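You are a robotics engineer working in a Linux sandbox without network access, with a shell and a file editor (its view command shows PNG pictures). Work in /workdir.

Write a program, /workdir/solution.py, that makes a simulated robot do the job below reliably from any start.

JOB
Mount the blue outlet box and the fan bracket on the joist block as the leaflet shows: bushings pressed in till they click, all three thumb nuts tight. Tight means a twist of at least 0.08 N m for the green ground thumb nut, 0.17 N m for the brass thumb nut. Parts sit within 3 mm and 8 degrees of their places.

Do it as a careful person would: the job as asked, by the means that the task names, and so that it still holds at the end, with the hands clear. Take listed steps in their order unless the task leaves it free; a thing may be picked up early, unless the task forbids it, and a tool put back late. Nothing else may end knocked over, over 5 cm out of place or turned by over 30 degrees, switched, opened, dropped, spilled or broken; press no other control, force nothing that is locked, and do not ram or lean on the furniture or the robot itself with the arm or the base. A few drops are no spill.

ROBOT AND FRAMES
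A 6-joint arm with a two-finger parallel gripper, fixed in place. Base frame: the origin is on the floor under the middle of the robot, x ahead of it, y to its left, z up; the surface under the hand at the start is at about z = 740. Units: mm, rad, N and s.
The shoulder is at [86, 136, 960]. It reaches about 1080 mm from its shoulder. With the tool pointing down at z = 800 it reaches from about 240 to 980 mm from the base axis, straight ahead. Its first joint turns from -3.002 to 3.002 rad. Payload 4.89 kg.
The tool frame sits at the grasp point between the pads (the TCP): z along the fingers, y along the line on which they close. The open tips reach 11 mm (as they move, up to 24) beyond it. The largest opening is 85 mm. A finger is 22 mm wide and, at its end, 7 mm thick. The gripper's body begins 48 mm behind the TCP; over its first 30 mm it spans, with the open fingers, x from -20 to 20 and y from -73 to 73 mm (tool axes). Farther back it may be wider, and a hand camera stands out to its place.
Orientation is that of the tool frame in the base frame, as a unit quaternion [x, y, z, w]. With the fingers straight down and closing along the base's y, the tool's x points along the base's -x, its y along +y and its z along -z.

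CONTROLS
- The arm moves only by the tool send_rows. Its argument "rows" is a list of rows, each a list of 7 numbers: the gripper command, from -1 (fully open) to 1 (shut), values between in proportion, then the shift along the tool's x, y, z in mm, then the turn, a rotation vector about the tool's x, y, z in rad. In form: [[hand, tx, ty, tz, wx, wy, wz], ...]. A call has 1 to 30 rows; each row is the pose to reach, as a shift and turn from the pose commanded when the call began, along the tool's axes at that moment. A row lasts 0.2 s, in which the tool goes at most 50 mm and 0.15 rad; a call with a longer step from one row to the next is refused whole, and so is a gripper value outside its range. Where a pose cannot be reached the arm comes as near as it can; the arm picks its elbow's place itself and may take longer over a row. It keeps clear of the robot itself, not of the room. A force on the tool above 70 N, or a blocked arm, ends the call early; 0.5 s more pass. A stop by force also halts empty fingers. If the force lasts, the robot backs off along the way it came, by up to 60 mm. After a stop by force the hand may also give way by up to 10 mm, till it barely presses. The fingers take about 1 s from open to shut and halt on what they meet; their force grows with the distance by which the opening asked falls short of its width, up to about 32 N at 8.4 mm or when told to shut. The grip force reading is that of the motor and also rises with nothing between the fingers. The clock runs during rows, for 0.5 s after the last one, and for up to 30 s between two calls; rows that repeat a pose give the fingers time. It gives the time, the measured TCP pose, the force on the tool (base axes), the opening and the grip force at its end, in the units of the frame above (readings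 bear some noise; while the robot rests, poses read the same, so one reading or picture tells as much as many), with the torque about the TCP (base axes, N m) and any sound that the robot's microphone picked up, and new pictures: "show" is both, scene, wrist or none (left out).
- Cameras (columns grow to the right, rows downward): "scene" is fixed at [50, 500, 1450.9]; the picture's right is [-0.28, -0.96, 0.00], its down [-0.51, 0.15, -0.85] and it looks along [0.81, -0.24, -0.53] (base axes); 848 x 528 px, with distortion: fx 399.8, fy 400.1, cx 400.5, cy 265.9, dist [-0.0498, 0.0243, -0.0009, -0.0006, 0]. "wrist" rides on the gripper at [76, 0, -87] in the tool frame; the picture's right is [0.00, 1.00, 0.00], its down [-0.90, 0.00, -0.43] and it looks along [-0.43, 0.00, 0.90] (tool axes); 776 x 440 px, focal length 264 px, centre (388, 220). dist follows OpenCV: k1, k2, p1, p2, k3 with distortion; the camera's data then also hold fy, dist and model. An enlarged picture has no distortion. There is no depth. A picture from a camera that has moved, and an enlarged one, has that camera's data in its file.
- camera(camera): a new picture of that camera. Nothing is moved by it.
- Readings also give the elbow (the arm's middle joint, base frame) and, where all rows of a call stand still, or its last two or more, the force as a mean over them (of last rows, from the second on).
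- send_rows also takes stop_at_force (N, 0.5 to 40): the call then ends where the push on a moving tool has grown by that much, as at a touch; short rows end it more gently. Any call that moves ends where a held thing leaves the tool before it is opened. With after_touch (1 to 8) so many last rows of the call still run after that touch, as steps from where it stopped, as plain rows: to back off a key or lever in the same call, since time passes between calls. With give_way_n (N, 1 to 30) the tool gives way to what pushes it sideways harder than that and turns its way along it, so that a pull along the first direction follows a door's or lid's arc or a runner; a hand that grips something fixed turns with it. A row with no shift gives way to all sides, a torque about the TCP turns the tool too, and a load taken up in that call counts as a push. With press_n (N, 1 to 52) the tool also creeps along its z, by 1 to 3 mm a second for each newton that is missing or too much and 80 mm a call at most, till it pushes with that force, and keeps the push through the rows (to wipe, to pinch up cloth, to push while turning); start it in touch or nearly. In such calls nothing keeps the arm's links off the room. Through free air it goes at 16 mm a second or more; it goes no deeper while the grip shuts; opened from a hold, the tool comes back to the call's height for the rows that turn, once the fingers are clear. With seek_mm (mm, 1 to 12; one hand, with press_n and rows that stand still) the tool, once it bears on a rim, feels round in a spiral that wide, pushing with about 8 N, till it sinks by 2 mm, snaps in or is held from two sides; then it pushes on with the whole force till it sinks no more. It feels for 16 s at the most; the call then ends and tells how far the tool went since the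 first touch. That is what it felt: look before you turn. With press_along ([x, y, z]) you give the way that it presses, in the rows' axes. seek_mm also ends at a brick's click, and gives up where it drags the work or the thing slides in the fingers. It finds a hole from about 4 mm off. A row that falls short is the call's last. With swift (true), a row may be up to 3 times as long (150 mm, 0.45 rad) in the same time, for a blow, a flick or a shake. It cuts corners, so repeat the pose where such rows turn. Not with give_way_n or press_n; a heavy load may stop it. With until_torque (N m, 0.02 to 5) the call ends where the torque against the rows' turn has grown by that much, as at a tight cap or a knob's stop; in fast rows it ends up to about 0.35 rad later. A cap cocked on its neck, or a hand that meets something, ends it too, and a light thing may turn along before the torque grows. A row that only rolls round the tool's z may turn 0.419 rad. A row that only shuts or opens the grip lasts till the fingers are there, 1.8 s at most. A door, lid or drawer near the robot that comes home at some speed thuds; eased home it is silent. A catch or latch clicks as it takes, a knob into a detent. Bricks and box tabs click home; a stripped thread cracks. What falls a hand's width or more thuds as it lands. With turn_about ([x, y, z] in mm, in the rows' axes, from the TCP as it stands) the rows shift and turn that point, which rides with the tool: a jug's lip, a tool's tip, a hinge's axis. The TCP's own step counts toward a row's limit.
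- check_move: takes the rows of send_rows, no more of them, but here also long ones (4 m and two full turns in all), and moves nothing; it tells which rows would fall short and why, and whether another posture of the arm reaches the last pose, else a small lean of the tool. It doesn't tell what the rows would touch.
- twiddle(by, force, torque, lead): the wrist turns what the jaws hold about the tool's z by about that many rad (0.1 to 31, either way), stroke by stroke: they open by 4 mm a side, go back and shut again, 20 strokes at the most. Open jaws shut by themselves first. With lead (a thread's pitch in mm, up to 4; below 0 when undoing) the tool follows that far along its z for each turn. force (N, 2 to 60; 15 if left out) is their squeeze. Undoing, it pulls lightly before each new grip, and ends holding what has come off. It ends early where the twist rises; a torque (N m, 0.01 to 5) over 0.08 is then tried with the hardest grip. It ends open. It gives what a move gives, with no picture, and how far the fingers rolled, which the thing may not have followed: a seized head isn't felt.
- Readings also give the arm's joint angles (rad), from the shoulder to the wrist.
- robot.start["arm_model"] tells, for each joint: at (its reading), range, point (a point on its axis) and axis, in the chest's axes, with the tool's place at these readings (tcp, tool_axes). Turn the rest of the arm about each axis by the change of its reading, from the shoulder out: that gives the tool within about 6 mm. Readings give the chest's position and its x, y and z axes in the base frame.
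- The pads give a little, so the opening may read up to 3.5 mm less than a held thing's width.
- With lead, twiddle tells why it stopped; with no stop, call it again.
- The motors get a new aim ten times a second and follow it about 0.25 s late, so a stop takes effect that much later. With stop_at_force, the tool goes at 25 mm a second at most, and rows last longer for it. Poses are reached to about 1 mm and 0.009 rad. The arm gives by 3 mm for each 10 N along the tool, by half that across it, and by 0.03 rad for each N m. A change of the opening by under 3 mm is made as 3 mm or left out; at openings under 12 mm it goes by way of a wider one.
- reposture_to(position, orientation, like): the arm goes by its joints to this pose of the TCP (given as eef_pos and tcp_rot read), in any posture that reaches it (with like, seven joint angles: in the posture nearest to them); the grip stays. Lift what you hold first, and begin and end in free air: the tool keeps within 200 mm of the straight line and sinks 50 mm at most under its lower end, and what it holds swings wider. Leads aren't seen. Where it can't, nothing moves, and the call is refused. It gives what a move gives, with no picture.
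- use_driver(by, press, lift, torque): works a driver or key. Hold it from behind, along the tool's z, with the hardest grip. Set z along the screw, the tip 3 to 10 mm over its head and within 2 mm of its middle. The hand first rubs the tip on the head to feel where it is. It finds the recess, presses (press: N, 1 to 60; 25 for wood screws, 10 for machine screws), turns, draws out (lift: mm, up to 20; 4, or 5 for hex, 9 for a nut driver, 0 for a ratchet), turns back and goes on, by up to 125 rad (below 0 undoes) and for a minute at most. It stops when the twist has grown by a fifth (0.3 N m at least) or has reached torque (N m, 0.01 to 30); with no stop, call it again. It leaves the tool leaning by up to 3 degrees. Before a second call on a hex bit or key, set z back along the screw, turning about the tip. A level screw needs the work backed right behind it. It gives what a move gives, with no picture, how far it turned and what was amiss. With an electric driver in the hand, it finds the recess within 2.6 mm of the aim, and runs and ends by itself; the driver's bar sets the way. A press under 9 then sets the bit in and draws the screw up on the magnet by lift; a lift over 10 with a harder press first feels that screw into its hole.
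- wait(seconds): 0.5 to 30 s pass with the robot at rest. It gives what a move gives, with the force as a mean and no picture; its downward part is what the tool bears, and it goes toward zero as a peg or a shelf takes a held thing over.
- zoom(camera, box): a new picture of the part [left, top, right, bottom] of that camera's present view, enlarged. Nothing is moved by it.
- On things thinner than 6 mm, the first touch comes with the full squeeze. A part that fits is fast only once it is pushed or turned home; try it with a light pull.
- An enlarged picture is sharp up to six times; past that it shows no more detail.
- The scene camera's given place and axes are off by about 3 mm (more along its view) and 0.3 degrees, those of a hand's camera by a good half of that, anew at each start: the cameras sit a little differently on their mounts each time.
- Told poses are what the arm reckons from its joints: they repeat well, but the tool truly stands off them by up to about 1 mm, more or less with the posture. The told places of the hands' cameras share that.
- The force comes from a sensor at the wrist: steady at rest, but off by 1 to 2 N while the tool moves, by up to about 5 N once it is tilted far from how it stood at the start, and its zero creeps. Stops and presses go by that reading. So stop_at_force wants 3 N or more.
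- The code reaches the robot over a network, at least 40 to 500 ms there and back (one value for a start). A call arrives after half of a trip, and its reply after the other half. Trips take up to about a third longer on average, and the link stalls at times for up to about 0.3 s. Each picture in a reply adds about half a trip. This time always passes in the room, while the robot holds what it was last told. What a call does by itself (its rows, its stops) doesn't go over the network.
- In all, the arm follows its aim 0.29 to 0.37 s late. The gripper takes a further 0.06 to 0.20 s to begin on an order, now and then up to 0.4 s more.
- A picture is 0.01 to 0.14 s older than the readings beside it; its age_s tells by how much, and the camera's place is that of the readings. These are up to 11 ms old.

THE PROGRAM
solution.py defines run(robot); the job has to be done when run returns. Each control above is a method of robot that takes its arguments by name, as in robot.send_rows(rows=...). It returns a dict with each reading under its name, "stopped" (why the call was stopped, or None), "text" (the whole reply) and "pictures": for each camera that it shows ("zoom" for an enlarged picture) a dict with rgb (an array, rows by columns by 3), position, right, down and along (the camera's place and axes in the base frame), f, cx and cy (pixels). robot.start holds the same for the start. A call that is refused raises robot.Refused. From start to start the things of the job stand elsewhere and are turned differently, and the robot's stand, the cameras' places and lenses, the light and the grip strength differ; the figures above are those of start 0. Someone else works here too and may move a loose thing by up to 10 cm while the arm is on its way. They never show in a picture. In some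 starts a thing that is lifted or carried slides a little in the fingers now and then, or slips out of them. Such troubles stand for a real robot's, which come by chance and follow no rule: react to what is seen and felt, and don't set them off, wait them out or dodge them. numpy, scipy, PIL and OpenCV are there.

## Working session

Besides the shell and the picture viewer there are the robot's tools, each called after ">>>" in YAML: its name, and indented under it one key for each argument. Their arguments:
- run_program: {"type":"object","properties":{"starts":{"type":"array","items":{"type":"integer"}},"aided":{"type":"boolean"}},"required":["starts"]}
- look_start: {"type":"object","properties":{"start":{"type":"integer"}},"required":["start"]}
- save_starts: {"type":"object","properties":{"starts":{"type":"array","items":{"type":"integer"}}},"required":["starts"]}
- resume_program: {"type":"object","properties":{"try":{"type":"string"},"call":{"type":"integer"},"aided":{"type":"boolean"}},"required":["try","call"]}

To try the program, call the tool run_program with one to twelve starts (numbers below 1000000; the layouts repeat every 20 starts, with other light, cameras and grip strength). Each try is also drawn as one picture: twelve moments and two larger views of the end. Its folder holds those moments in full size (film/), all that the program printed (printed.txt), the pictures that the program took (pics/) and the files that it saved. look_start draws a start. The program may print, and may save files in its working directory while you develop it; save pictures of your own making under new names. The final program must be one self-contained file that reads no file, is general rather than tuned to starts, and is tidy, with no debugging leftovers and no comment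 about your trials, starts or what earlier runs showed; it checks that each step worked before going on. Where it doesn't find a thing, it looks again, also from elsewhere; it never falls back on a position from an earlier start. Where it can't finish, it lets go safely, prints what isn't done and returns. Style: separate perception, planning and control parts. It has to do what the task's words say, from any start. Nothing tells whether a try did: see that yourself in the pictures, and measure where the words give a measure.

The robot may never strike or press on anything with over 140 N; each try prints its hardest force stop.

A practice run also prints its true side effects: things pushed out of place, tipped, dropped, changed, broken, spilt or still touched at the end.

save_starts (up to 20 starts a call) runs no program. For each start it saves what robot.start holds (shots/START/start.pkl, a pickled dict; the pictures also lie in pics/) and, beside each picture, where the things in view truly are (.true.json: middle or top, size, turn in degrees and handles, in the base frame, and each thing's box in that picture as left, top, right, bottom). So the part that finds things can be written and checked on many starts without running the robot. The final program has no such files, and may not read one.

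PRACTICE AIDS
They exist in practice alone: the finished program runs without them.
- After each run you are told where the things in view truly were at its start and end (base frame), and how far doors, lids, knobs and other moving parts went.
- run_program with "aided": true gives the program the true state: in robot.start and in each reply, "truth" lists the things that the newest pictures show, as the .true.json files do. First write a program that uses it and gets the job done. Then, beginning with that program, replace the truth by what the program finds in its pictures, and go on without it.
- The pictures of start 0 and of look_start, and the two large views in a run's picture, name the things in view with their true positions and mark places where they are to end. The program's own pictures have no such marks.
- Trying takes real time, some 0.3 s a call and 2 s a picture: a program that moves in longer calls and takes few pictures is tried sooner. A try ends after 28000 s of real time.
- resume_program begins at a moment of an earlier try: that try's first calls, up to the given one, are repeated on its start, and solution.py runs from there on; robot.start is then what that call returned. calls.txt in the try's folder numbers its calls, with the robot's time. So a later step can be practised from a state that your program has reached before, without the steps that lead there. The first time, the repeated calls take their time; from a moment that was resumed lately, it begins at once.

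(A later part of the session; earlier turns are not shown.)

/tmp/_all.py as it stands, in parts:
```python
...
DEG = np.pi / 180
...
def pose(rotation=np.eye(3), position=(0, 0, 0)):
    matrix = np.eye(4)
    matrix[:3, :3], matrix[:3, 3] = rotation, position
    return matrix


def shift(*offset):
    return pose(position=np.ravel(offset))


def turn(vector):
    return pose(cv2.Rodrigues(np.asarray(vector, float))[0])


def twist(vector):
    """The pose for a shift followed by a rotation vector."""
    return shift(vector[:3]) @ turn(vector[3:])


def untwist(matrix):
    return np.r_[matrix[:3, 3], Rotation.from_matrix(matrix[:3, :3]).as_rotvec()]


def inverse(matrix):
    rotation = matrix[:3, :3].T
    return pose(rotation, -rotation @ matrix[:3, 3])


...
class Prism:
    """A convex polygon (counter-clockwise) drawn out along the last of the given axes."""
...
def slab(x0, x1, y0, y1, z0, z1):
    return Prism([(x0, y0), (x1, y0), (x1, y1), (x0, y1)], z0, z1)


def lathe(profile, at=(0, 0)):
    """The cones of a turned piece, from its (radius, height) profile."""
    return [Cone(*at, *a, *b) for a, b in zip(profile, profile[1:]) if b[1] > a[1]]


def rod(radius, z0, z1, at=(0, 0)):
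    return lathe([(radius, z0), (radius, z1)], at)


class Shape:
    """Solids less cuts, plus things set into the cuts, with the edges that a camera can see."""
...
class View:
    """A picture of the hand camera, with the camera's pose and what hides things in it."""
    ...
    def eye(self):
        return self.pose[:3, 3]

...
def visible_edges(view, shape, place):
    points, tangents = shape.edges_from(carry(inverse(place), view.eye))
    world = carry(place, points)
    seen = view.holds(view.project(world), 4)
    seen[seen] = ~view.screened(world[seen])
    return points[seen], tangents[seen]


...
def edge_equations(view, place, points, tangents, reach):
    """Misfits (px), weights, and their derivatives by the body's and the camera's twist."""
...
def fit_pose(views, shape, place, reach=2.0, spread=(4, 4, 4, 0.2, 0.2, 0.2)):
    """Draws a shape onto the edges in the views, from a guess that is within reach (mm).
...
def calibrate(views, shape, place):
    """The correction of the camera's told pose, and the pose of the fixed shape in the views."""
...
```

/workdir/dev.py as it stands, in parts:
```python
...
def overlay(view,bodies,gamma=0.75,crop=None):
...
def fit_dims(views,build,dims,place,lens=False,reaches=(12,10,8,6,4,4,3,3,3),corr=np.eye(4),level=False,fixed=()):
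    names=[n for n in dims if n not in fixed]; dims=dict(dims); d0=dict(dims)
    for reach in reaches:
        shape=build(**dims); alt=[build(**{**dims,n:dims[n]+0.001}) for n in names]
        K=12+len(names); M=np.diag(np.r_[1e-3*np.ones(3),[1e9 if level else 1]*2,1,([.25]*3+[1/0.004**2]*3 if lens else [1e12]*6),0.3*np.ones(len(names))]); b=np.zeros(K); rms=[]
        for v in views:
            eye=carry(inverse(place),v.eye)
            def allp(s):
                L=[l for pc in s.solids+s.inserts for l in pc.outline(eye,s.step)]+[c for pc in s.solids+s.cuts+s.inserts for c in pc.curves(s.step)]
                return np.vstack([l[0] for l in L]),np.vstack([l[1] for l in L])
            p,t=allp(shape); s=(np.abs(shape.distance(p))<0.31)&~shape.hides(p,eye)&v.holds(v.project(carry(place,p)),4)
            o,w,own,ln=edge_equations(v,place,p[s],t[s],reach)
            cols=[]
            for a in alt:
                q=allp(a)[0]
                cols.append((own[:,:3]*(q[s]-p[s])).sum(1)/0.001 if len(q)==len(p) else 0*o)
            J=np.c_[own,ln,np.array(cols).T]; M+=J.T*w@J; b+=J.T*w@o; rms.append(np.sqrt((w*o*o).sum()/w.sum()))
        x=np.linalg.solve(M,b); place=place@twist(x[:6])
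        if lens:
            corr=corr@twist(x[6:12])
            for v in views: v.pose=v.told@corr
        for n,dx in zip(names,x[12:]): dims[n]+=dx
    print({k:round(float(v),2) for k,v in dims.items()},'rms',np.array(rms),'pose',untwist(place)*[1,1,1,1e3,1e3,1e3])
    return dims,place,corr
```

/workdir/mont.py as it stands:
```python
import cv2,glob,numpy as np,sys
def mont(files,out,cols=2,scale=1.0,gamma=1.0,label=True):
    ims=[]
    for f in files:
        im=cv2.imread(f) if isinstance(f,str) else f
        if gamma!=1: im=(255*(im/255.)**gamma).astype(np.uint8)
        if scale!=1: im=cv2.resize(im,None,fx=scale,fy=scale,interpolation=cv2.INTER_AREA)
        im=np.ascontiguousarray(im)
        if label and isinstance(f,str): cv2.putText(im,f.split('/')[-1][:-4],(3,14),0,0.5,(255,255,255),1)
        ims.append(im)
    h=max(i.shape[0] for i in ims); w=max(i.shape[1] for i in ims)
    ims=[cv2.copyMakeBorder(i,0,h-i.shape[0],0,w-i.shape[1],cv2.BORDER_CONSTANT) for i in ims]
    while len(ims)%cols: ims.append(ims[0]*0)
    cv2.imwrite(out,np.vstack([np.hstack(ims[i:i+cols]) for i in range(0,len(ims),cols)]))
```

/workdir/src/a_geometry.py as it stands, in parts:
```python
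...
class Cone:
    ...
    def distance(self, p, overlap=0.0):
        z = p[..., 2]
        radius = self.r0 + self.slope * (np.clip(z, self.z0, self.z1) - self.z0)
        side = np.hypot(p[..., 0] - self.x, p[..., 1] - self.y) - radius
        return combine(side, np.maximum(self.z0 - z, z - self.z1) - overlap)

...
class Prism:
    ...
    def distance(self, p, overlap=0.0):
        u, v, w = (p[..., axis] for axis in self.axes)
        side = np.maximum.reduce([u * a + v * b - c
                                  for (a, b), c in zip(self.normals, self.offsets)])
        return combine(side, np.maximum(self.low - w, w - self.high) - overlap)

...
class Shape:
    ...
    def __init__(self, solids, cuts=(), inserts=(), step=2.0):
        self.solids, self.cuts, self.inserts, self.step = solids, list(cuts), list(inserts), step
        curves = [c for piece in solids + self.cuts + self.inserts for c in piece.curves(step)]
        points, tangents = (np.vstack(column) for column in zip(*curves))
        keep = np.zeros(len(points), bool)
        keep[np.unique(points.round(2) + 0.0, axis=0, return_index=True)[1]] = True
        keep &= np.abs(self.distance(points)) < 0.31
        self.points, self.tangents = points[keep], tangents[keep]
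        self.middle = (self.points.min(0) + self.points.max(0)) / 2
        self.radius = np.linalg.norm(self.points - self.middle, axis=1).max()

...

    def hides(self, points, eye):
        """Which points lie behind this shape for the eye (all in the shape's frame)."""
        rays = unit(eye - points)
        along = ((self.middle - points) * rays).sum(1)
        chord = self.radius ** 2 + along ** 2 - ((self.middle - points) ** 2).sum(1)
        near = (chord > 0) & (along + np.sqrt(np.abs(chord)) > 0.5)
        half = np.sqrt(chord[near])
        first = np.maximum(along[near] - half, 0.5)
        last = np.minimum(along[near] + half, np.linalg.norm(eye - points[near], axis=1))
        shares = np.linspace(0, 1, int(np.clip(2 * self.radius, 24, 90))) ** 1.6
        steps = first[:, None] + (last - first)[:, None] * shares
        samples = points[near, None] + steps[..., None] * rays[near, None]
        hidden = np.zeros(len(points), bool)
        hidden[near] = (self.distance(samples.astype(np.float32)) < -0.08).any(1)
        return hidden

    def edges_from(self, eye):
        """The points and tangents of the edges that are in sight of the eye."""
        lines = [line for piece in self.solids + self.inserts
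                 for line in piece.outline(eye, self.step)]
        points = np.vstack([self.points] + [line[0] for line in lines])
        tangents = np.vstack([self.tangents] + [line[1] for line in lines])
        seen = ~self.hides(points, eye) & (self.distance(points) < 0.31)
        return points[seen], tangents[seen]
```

View /workdir/pics/a.png

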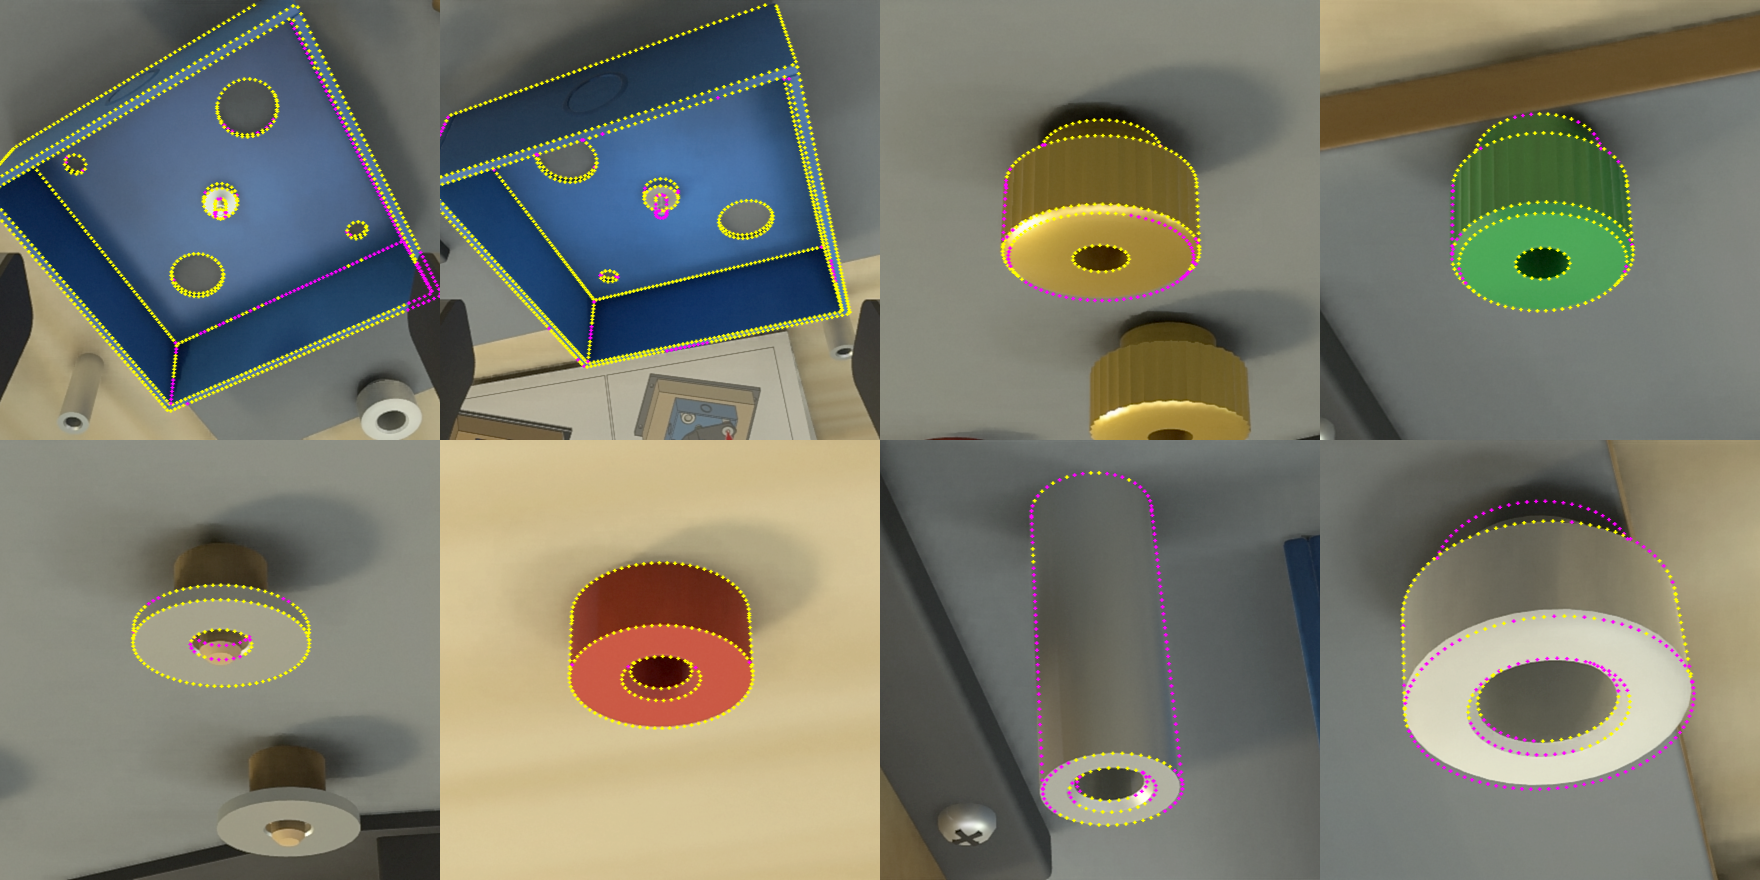

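```bash
cd /workdir; cat > t4.py <<'E'
from dev import *
D=pickle.load(open('runs/005_start2/views.pkl','rb')); corr=pickle.load(open('corr2.pkl','rb'))
V=lambda n,c=np.eye(4):[View(d[3],c) for d in D if d[0]==n]
vs=V('bracket',corr)
def br(L,e,e2,m,W,t,hx,hr,cr,lw,y0,y1,lt,z1,R,H,ri,rb,g):
    q=[(L,e2),(L-4,e),(m,W)]
    poly=q+[(-x,y) for x,y in q[::-1]]; poly=poly+[(-x,-y) for x,y in poly]
    leg=[(y0-lt,t),(y0,t),(y1,z1),(y1-lt,z1)]
    return Shape([Prism(poly,0,t),Prism(leg,-lw,lw,(1,2,0)),Prism([(-y,z) for y,z in leg[::-1]],-lw,lw,(1,2,0))]+rod(R,z1,H),
      rod(hr,0,t,(hx,0))+rod(hr,0,t,(-hx,0))+rod(cr,0,t)+lathe([(rb,z1),(ri,H)])+[slab(0,30,-g,g,z1,H)],step=1.53)
d=dict(L=72.5,e=13,e2=8,m=14,W=35,t=3,hx=59.4,hr=3.6,cr=14,lw=10,y0=31.5,y1=26,lt=3,z1=42,R=26,H=50,ri=16.2,rb=19,g=12)
P=shift(649,-425.5,748.5)@turn([0,0,-np.pi/2])
for v in vs: f=fit_pose([v],br(**d),P,3); print(untwist(inverse(P)@f.pose),f.support)
P=fit_pose(vs,br(**d),P,3).pose
d,P,_=fit_dims(vs,br,d,P,reaches=(8,8,6,6,5,4,4,3,3,3,3))
mont([overlay(v,[(br(**d),P)],gamma=0.6) for v in (vs[0],vs[2],vs[4],vs[5])],'pics/a.png')
E
python3 t4.py
```

```text
[ 0.04  0.17  0.74 -0.01 -0.    0.  ] 0.6314056743665635
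[ 0.73  0.67 -0.22 -0.01 -0.    0.  ] 0.5949102851097181
[ 0.55 -3.16  0.96 -0.03 -0.   -0.05] 0.09083428307922596
[ 0.23 -2.43  1.12 -0.06 -0.01 -0.02] 0.08060098283478523
[ 3.23  1.83 -1.88  0.06 -0.    0.06] 0.07139450184283717
[ 1.65 -3.39 -1.81 -0.06 -0.05  0.01] 0.11378080404863826
{'L': 73.33, 'e': 13.83, 'e2': 10.51, 'm': 13.95, 'W': 35.32, 't': 2.78, 'hx': 59.93, 'hr': 3.9, 'cr': 14.07, 'lw': 9.7, 'y0': 32.4, 'y1': 25.74, 'lt': 2.67, 'z1': 42.18, 'R': 26.15, 'H': 50.41, 'ri': 16.56, 'rb': 21.32, 'g': 11.98} rms [0.46 0.57 1.45 1.32 1.51 0.99] pose [  649.91  -425.56   746.57    -7.1      5.49 -1571.22]
```

View /workdir/pics/a.png

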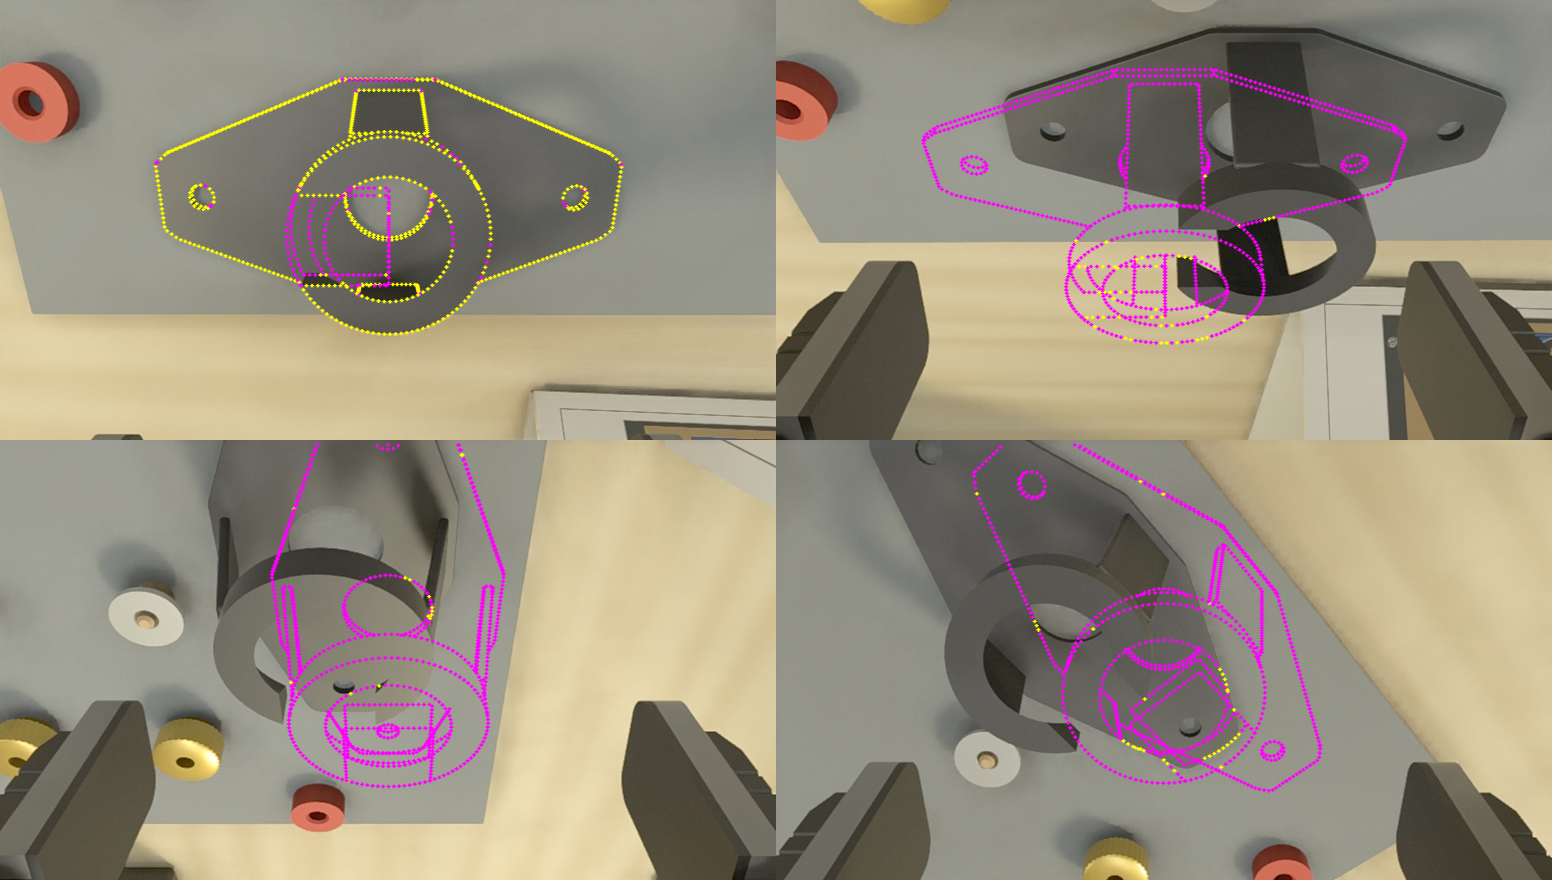

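```bash
cd /workdir; python3 - <<'E'
s=open('src/a_geometry.py').read()
s=s.replace("keep &= np.abs(self.distance(points)) < 0.31","keep &= self.on_surface(points)")
s=s.replace("""    def hides(self""","""    def on_surface(self, points):
        around = self.distance(points[:, None] + 0.3 * np.array(list(product((-1, 1), repeat=3))))
        return (around.min(1) < -0.05) & (around.max(1) > 0.05)

    def hides(self""")
s=s.replace("""        points = np.vstack([self.points] + [line[0] for line in lines])
        tangents = np.vstack([self.tangents] + [line[1] for line in lines])
        seen = ~self.hides(points, eye) & (self.distance(points) < 0.31)""","""        points = np.vstack([self.points] + [line[0] for line in lines])
        tangents = np.vstack([self.tangents] + [line[1] for line in lines])
        seen = ~self.hides(points, eye) & (self.distance(points) < 0.1)""")
open('src/a_geometry.py','w').write(s)
s=open('dev.py').read()
s=s.replace("(np.abs(shape.distance(p))<0.31)","shape.on_surface(p)")
open('dev.py','w').write(s)
s=open('t4.py').read()
s=s.replace("vs=V('bracket',corr)","vs=V('bracket',corr)[2:]").replace("shift(649,-425.5,748.5)","shift(635,-398.5,747.5)").replace("(vs[0],vs[2],vs[4],vs[5])","(vs[0],vs[3])").replace("reaches=(8,8,6,6,5,4,4,3,3,3,3)","reaches=(8,8,6,6,5,4,4,3,3,3,3),fixed=('hx',)")
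open('t4.py','w').write(s)
E
python3 t4.py
```

```text
[ 0.91 -0.27  0.17 -0.01  0.   -0.  ] 0.7538667205323997
[ 0.8  -0.47  1.04 -0.01 -0.   -0.  ] 0.7427140074850146
[ 0.53  0.08  1.34 -0.   -0.   -0.01] 0.6778060837011025
[ 0.71 -0.26  1.14 -0.   -0.01  0.  ] 0.7428689307411032
{'L': 72.62, 'e': 13.68, 'e2': 10.52, 'm': 13.91, 'W': 34.95, 't': 2.46, 'hx': 59.4, 'hr': 3.8, 'cr': 13.74, 'lw': 9.61, 'y0': 32.21, 'y1': 26.06, 'lt': 2.78, 'z1': 39.76, 'R': 26.03, 'H': 49.47, 'ri': 16.46, 'rb': 22.31, 'g': 12.0} rms [0.51 0.44 0.72 0.71] pose [  634.61  -399.55   748.37    -6.41     4.84 -1575.14]
```

View /workdir/pics/a.png

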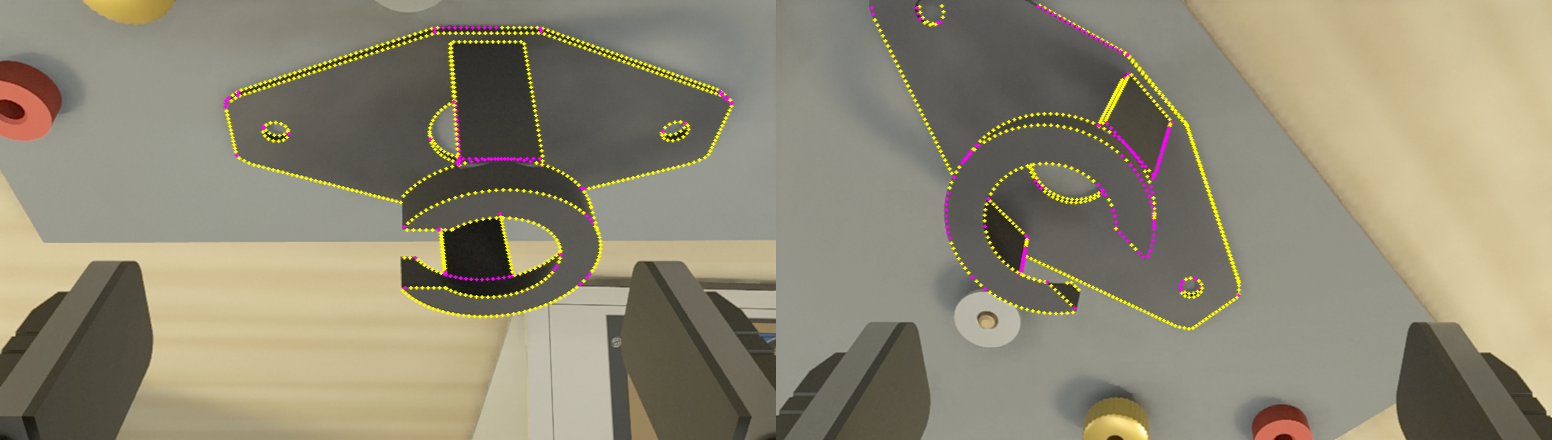

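```bash
cd /workdir; cat > t5.py <<'E'
from dev import *
D=pickle.load(open('runs/005_start2/views.pkl','rb'))
a=25.5*DEG
C=np.array([[0,1,0],[-np.cos(a),0,-np.sin(a)],[-np.sin(a),0,np.cos(a)]]).T
A=[];b=[];rs=[]
for n,p,q,c in D:
    v=View(c); R=v.told[:3,:3]@C.T; Rq=Rotation.from_quat(q).as_matrix()
    A.append(np.c_[R,np.eye(3)]); b.append(v.told[:3,3]-p); rs.append(Rotation.from_matrix(R@Rq.T).as_rotvec())
A=np.array(A);b=np.array(b)
x=np.linalg.lstsq(A.reshape(-1,6),b.ravel(),rcond=None)[0]; print(x); r=b-A@x; print(r.std(0)); print(np.mean(rs,0)*1e3,np.std(rs,0)*1e3)
print(r[:22].T)
for s in range(20):
    d=pickle.load(open(f'shots/{s}/start.pkl','rb')); v=View(d['pictures']['wrist']); T=v.told@inverse(pose(C,(75.1,0,-87.4))); m=d['arm_model']
    print(s,T[:3,3]-d['eef_pos'],T[:3,3]-m['tcp']-np.array([0,0,960]),Rotation.from_matrix(T[:3,:3]@np.array(m['tool_axes'])).as_rotvec()*1e3) if s<8 else 0
E
python3 t5.py
```

```text
[ 75.13  -0.02 -87.1   -0.51  -0.44   0.29]
[0.13 0.18 0.16]
[-1.19  0.62 -0.37] [0.84 0.74 0.67]
[[ 0.15  0.18  0.08  0.11 -0.15 -0.05  0.08 -0.06 -0.06  0.23 -0.2   0.04 -0.1  -0.02 -0.21  0.11 -0.19  0.1   0.08  0.21  0.04 -0.18]
 [ 0.17 -0.16 -0.37 -0.24  0.18  0.05  0.16 -0.02 -0.06 -0.09 -0.26 -0.09  0.03  0.05 -0.02  0.07  0.23 -0.18  0.06 -0.01  0.17  0.01]
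 [-0.22 -0.   -0.05 -0.35  0.13 -0.14 -0.04  0.32 -0.    0.05  0.11  0.13 -0.01  0.14 -0.07 -0.18 -0.07 -0.11 -0.06  0.16  0.17 -0.12]]
0 [-1.02 -0.03 -0.43] [-0.92  0.17 -0.53] [ 0.33  2.33 -0.29]
1 [ 0.04 -0.35  0.12] [-0.06 -0.35 -0.18] [ 1.3  -0.74 -1.43]
2 [-0.56 -0.71  0.18] [-0.56 -0.31 -0.02] [-1.3   0.61 -0.21]
3 [ 0.47 -0.61 -0.02] [ 0.57 -0.41 -0.02] [-0.36  0.23  1.59]
4 [ 0.31  0.7  -0.18] [ 0.21  1.   -0.08] [1.31 0.9  0.85]
5 [-0.08  0.3  -0.07] [-0.28  0.5  -0.07] [ 0.46 -0.69  0.17]
6 [-0.43 -0.05 -0.04] [-0.43  0.05 -0.04] [-1.21 -0.44 -0.43]
7 [-0.29 -0.44  0.11] [-0.19 -0.34  0.01] [0.64 0.23 1.57]
```

```bash
cd /workdir; python3 - <<'E'
s=open('src/b_models.py').read()
i=s.index("STUDS = ")
s=s[:i]+'''def mirrored(corners):
    """A polygon that is symmetric about both axes, from its corners in the first quadrant."""
    half = corners + [(-x, y) for x, y in corners[::-1]]
    return half + [(-x, -y) for x, y in half]


def both_sides(profile, half_width):
    """A profile in the y-z plane and its mirror image, drawn out along x."""
    return [Prism(corners, -half_width, half_width, (1, 2, 0))
            for corners in (profile, [(-y, z) for y, z in profile[::-1]])]


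# The bench frame lies in the middle of the block's top: x away from the robot, z up.
STUDS = [(42.0, -42.0), (-42.0, 42.0)]
CABLE_HOLES = [(28.0, 28.0), (-28.0, -28.0)]
STUD_TOP, BOARD_TOP, TABLE_TOP = 62.0, -46.0, -55.0
BOX_FLOOR, BOX_RIM, BOSS_TOP, GROUND_STUD_TOP = 2.5, 37.5, 6.5, 16.0

BLOCK = Shape([slab(-68, 68, -95, 95, -38, 0)]
              + [c for at in STUDS for c in lathe([(2.9, 0), (2.9, 61), (1.6, STUD_TOP)], at)],
              [c for at in CABLE_HOLES for c in rod(13.4, -38, 0, at)], step=4)
BLOCK_FOOT = Shape([slab(-72, 72, -110, 110, BOARD_TOP, -38)], step=8)
BOARD = Shape([slab(-95, 145, -360, 360, TABLE_TOP, BOARD_TOP)], step=10)

# The parts' frames lie in the middle of their undersides, z up as they are mounted.
BOX = Shape([slab(-59.3, 59.3, -59.3, 59.3, 0, BOX_RIM)],
            [slab(-56.7, 56.7, -56.7, 56.7, BOX_FLOOR, BOX_RIM)]
            + [c for at in STUDS for c in rod(4.2, 0, BOX_FLOOR, at)]
            + [c for at in CABLE_HOLES for c in rod(11.4, 0, BOX_FLOOR, at)],
            lathe([(6.8, BOX_FLOOR), (6.8, BOSS_TOP), (2.3, BOSS_TOP), (2.3, GROUND_STUD_TOP)]),
            step=3.5)
BRACKET_HOLES = [(59.4, 0.0), (-59.4, 0.0)]
BRACKET = Shape([Prism(mirrored([(72.6, 10.5), (68.6, 13.7), (14, 35)]), 0, 3)] + rod(26, 40, 50)
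                + both_sides([(29.4, 3), (32.2, 3), (26, 40), (23.2, 40)], 9.6),
                [c for at in BRACKET_HOLES for c in rod(3.8, 0, 3, at)] + rod(13.8, 0, 3)
                + lathe([(22.3, 40), (16.5, 50)]) + [slab(0, 30, -12, 12, 40, 50)], step=2.5)
GREEN = Shape(lathe([(7.1, 0), (7.1, 5), (9.8, 5), (9.8, 14.2), (9.1, 15)]), rod(2.9, 0, 15),
              step=1.3)
BRASS = Shape(lathe([(7.6, 0), (7.6, 5), (11.9, 5), (11.9, 14.2), (11.2, 15)]), rod(3.4, 0, 15),
              step=1.5)
BUSHING = Shape(lathe([(10.6, 0), (10.6, 6), (14.1, 6), (14.1, 18)]),
                lathe([(7, 0), (7, 17), (8, 18)]), step=2)
SPACER = Shape(rod(7, 0, 36), lathe([(4.35, 0), (3.5, 0.85), (3.5, 35.15), (4.35, 36)]), step=1.5)
ISOLATOR = Shape(rod(11, 0, 9), lathe([(4.7, 0), (3.7, 1), (3.7, 8), (4.7, 9)]), step=1.5)
WASHER = Shape(rod(11, 0, 2), rod(3.8, 0, 2), step=1.5)
'''
open('src/b_models.py','w').write(s)
E
cat > t5.py <<'E'
from dev import *
from scipy.optimize import least_squares
D=pickle.load(open('runs/005_start2/views.pkl','rb'))
a=25.5*DEG
M=pose(np.array([[0,1,0],[-np.cos(a),0,-np.sin(a)],[-np.sin(a),0,np.cos(a)]]).T,(75.13,0,-87.1))
vs=[View(d[3]) for d in D if d[0]=='block']; E=[np.array(d[1]) for d in D]
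corr,P=calibrate(vs,BLOCK,shift(547,-191,794))
obs=[]
for v in vs:
    Q=fit_pose([v],BLOCK,P,1.0).pose
    p,t=visible_edges(v,BLOCK,Q); o,w,own,_=edge_equations(v,Q,p,t,3)
    obs.append((inverse(v.pose)@Q,np.linalg.cholesky(own.T*w@own/w.sum()).T))
def cost(x,mode):
    r=[]
    for v,e,(rel,L) in zip(vs,E,obs):
        T=v.told.copy()
        if 'e' in mode: T[:3,3]=0.5*T[:3,3]+0.5*(e+(T@inverse(M))[:3,:3]@M[:3,3])
        if 'E' in mode: T[:3,3]=(e+(T@inverse(M))[:3,:3]@M[:3,3])
        if 'r' in mode: T[:3,:3]=turn(x[12:15]/1e3)[:3,:3]@T[:3,:3]
        C=T@twist(x[6:12]*[1,1,1,1e-3,1e-3,1e-3]); B=P@twist(x[:6]*[1,1,1,1e-3,1e-3,1e-3])
        r.append(L@untwist(inverse(C@rel)@B))
    return np.r_[np.concatenate(r),x[6:]*0.01]
for mode in ('','r','e','E','re','rE'):
    s=least_squares(cost,np.zeros(15),args=(mode,)); print(mode,np.linalg.norm(s.fun[:66].reshape(-1,6),axis=1),s.x[6:],untwist(P@twist(s.x[:6]*[1,1,1,1e-3,1e-3,1e-3]))*[1,1,1,1e3,1e3,1e3])
E
python3 t5.py
```

```text
 [0.25 0.5  0.6  0.29 0.63 0.83 0.23 0.48 0.26 1.05 0.47] [ 0.35  1.51  0.79  2.72 -1.09  0.36  0.    0.    0.  ] [ 546.78 -191.34  794.52   -3.19    5.65   -2.15]
r [0.28 0.41 0.75 0.19 0.42 0.54 0.2  0.25 0.27 0.59 0.48] [ 0.21  1.48  0.81  2.66  0.58 -2.17  3.8  -1.83 -1.77] [ 547.21 -190.43  794.52    1.08    3.67   -0.85]
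e [0.08 0.43 0.54 0.12 0.69 0.74 0.34 0.37 0.28 0.88 0.36] [ 0.2   1.56  0.76  2.73 -0.42 -1.01  0.    0.    0.  ] [ 547.04 -191.08  794.43   -3.13    5.39   -0.56]
E [0.22 0.37 0.57 0.31 0.81 0.65 0.49 0.3  0.29 0.72 0.4 ] [ 0.04  1.6   0.73  2.75  0.25 -2.38  0.    0.    0.  ] [ 547.29 -190.83  794.33   -3.07    5.12    1.04]
re [0.12 0.31 0.6  0.26 0.51 0.44 0.25 0.28 0.24 0.5  0.39] [ 0.07  1.54  0.78  2.72  1.13 -3.31  3.47 -1.05 -1.7 ] [ 547.28 -190.25  794.41    0.79    4.27    0.54]
rE [0.21 0.25 0.54 0.48 0.64 0.36 0.4  0.33 0.23 0.44 0.44] [-0.07  1.6   0.75  2.78  1.7  -4.46  3.14 -0.28 -1.63] [ 547.36 -190.08  794.3     0.49    4.87    1.94]
```

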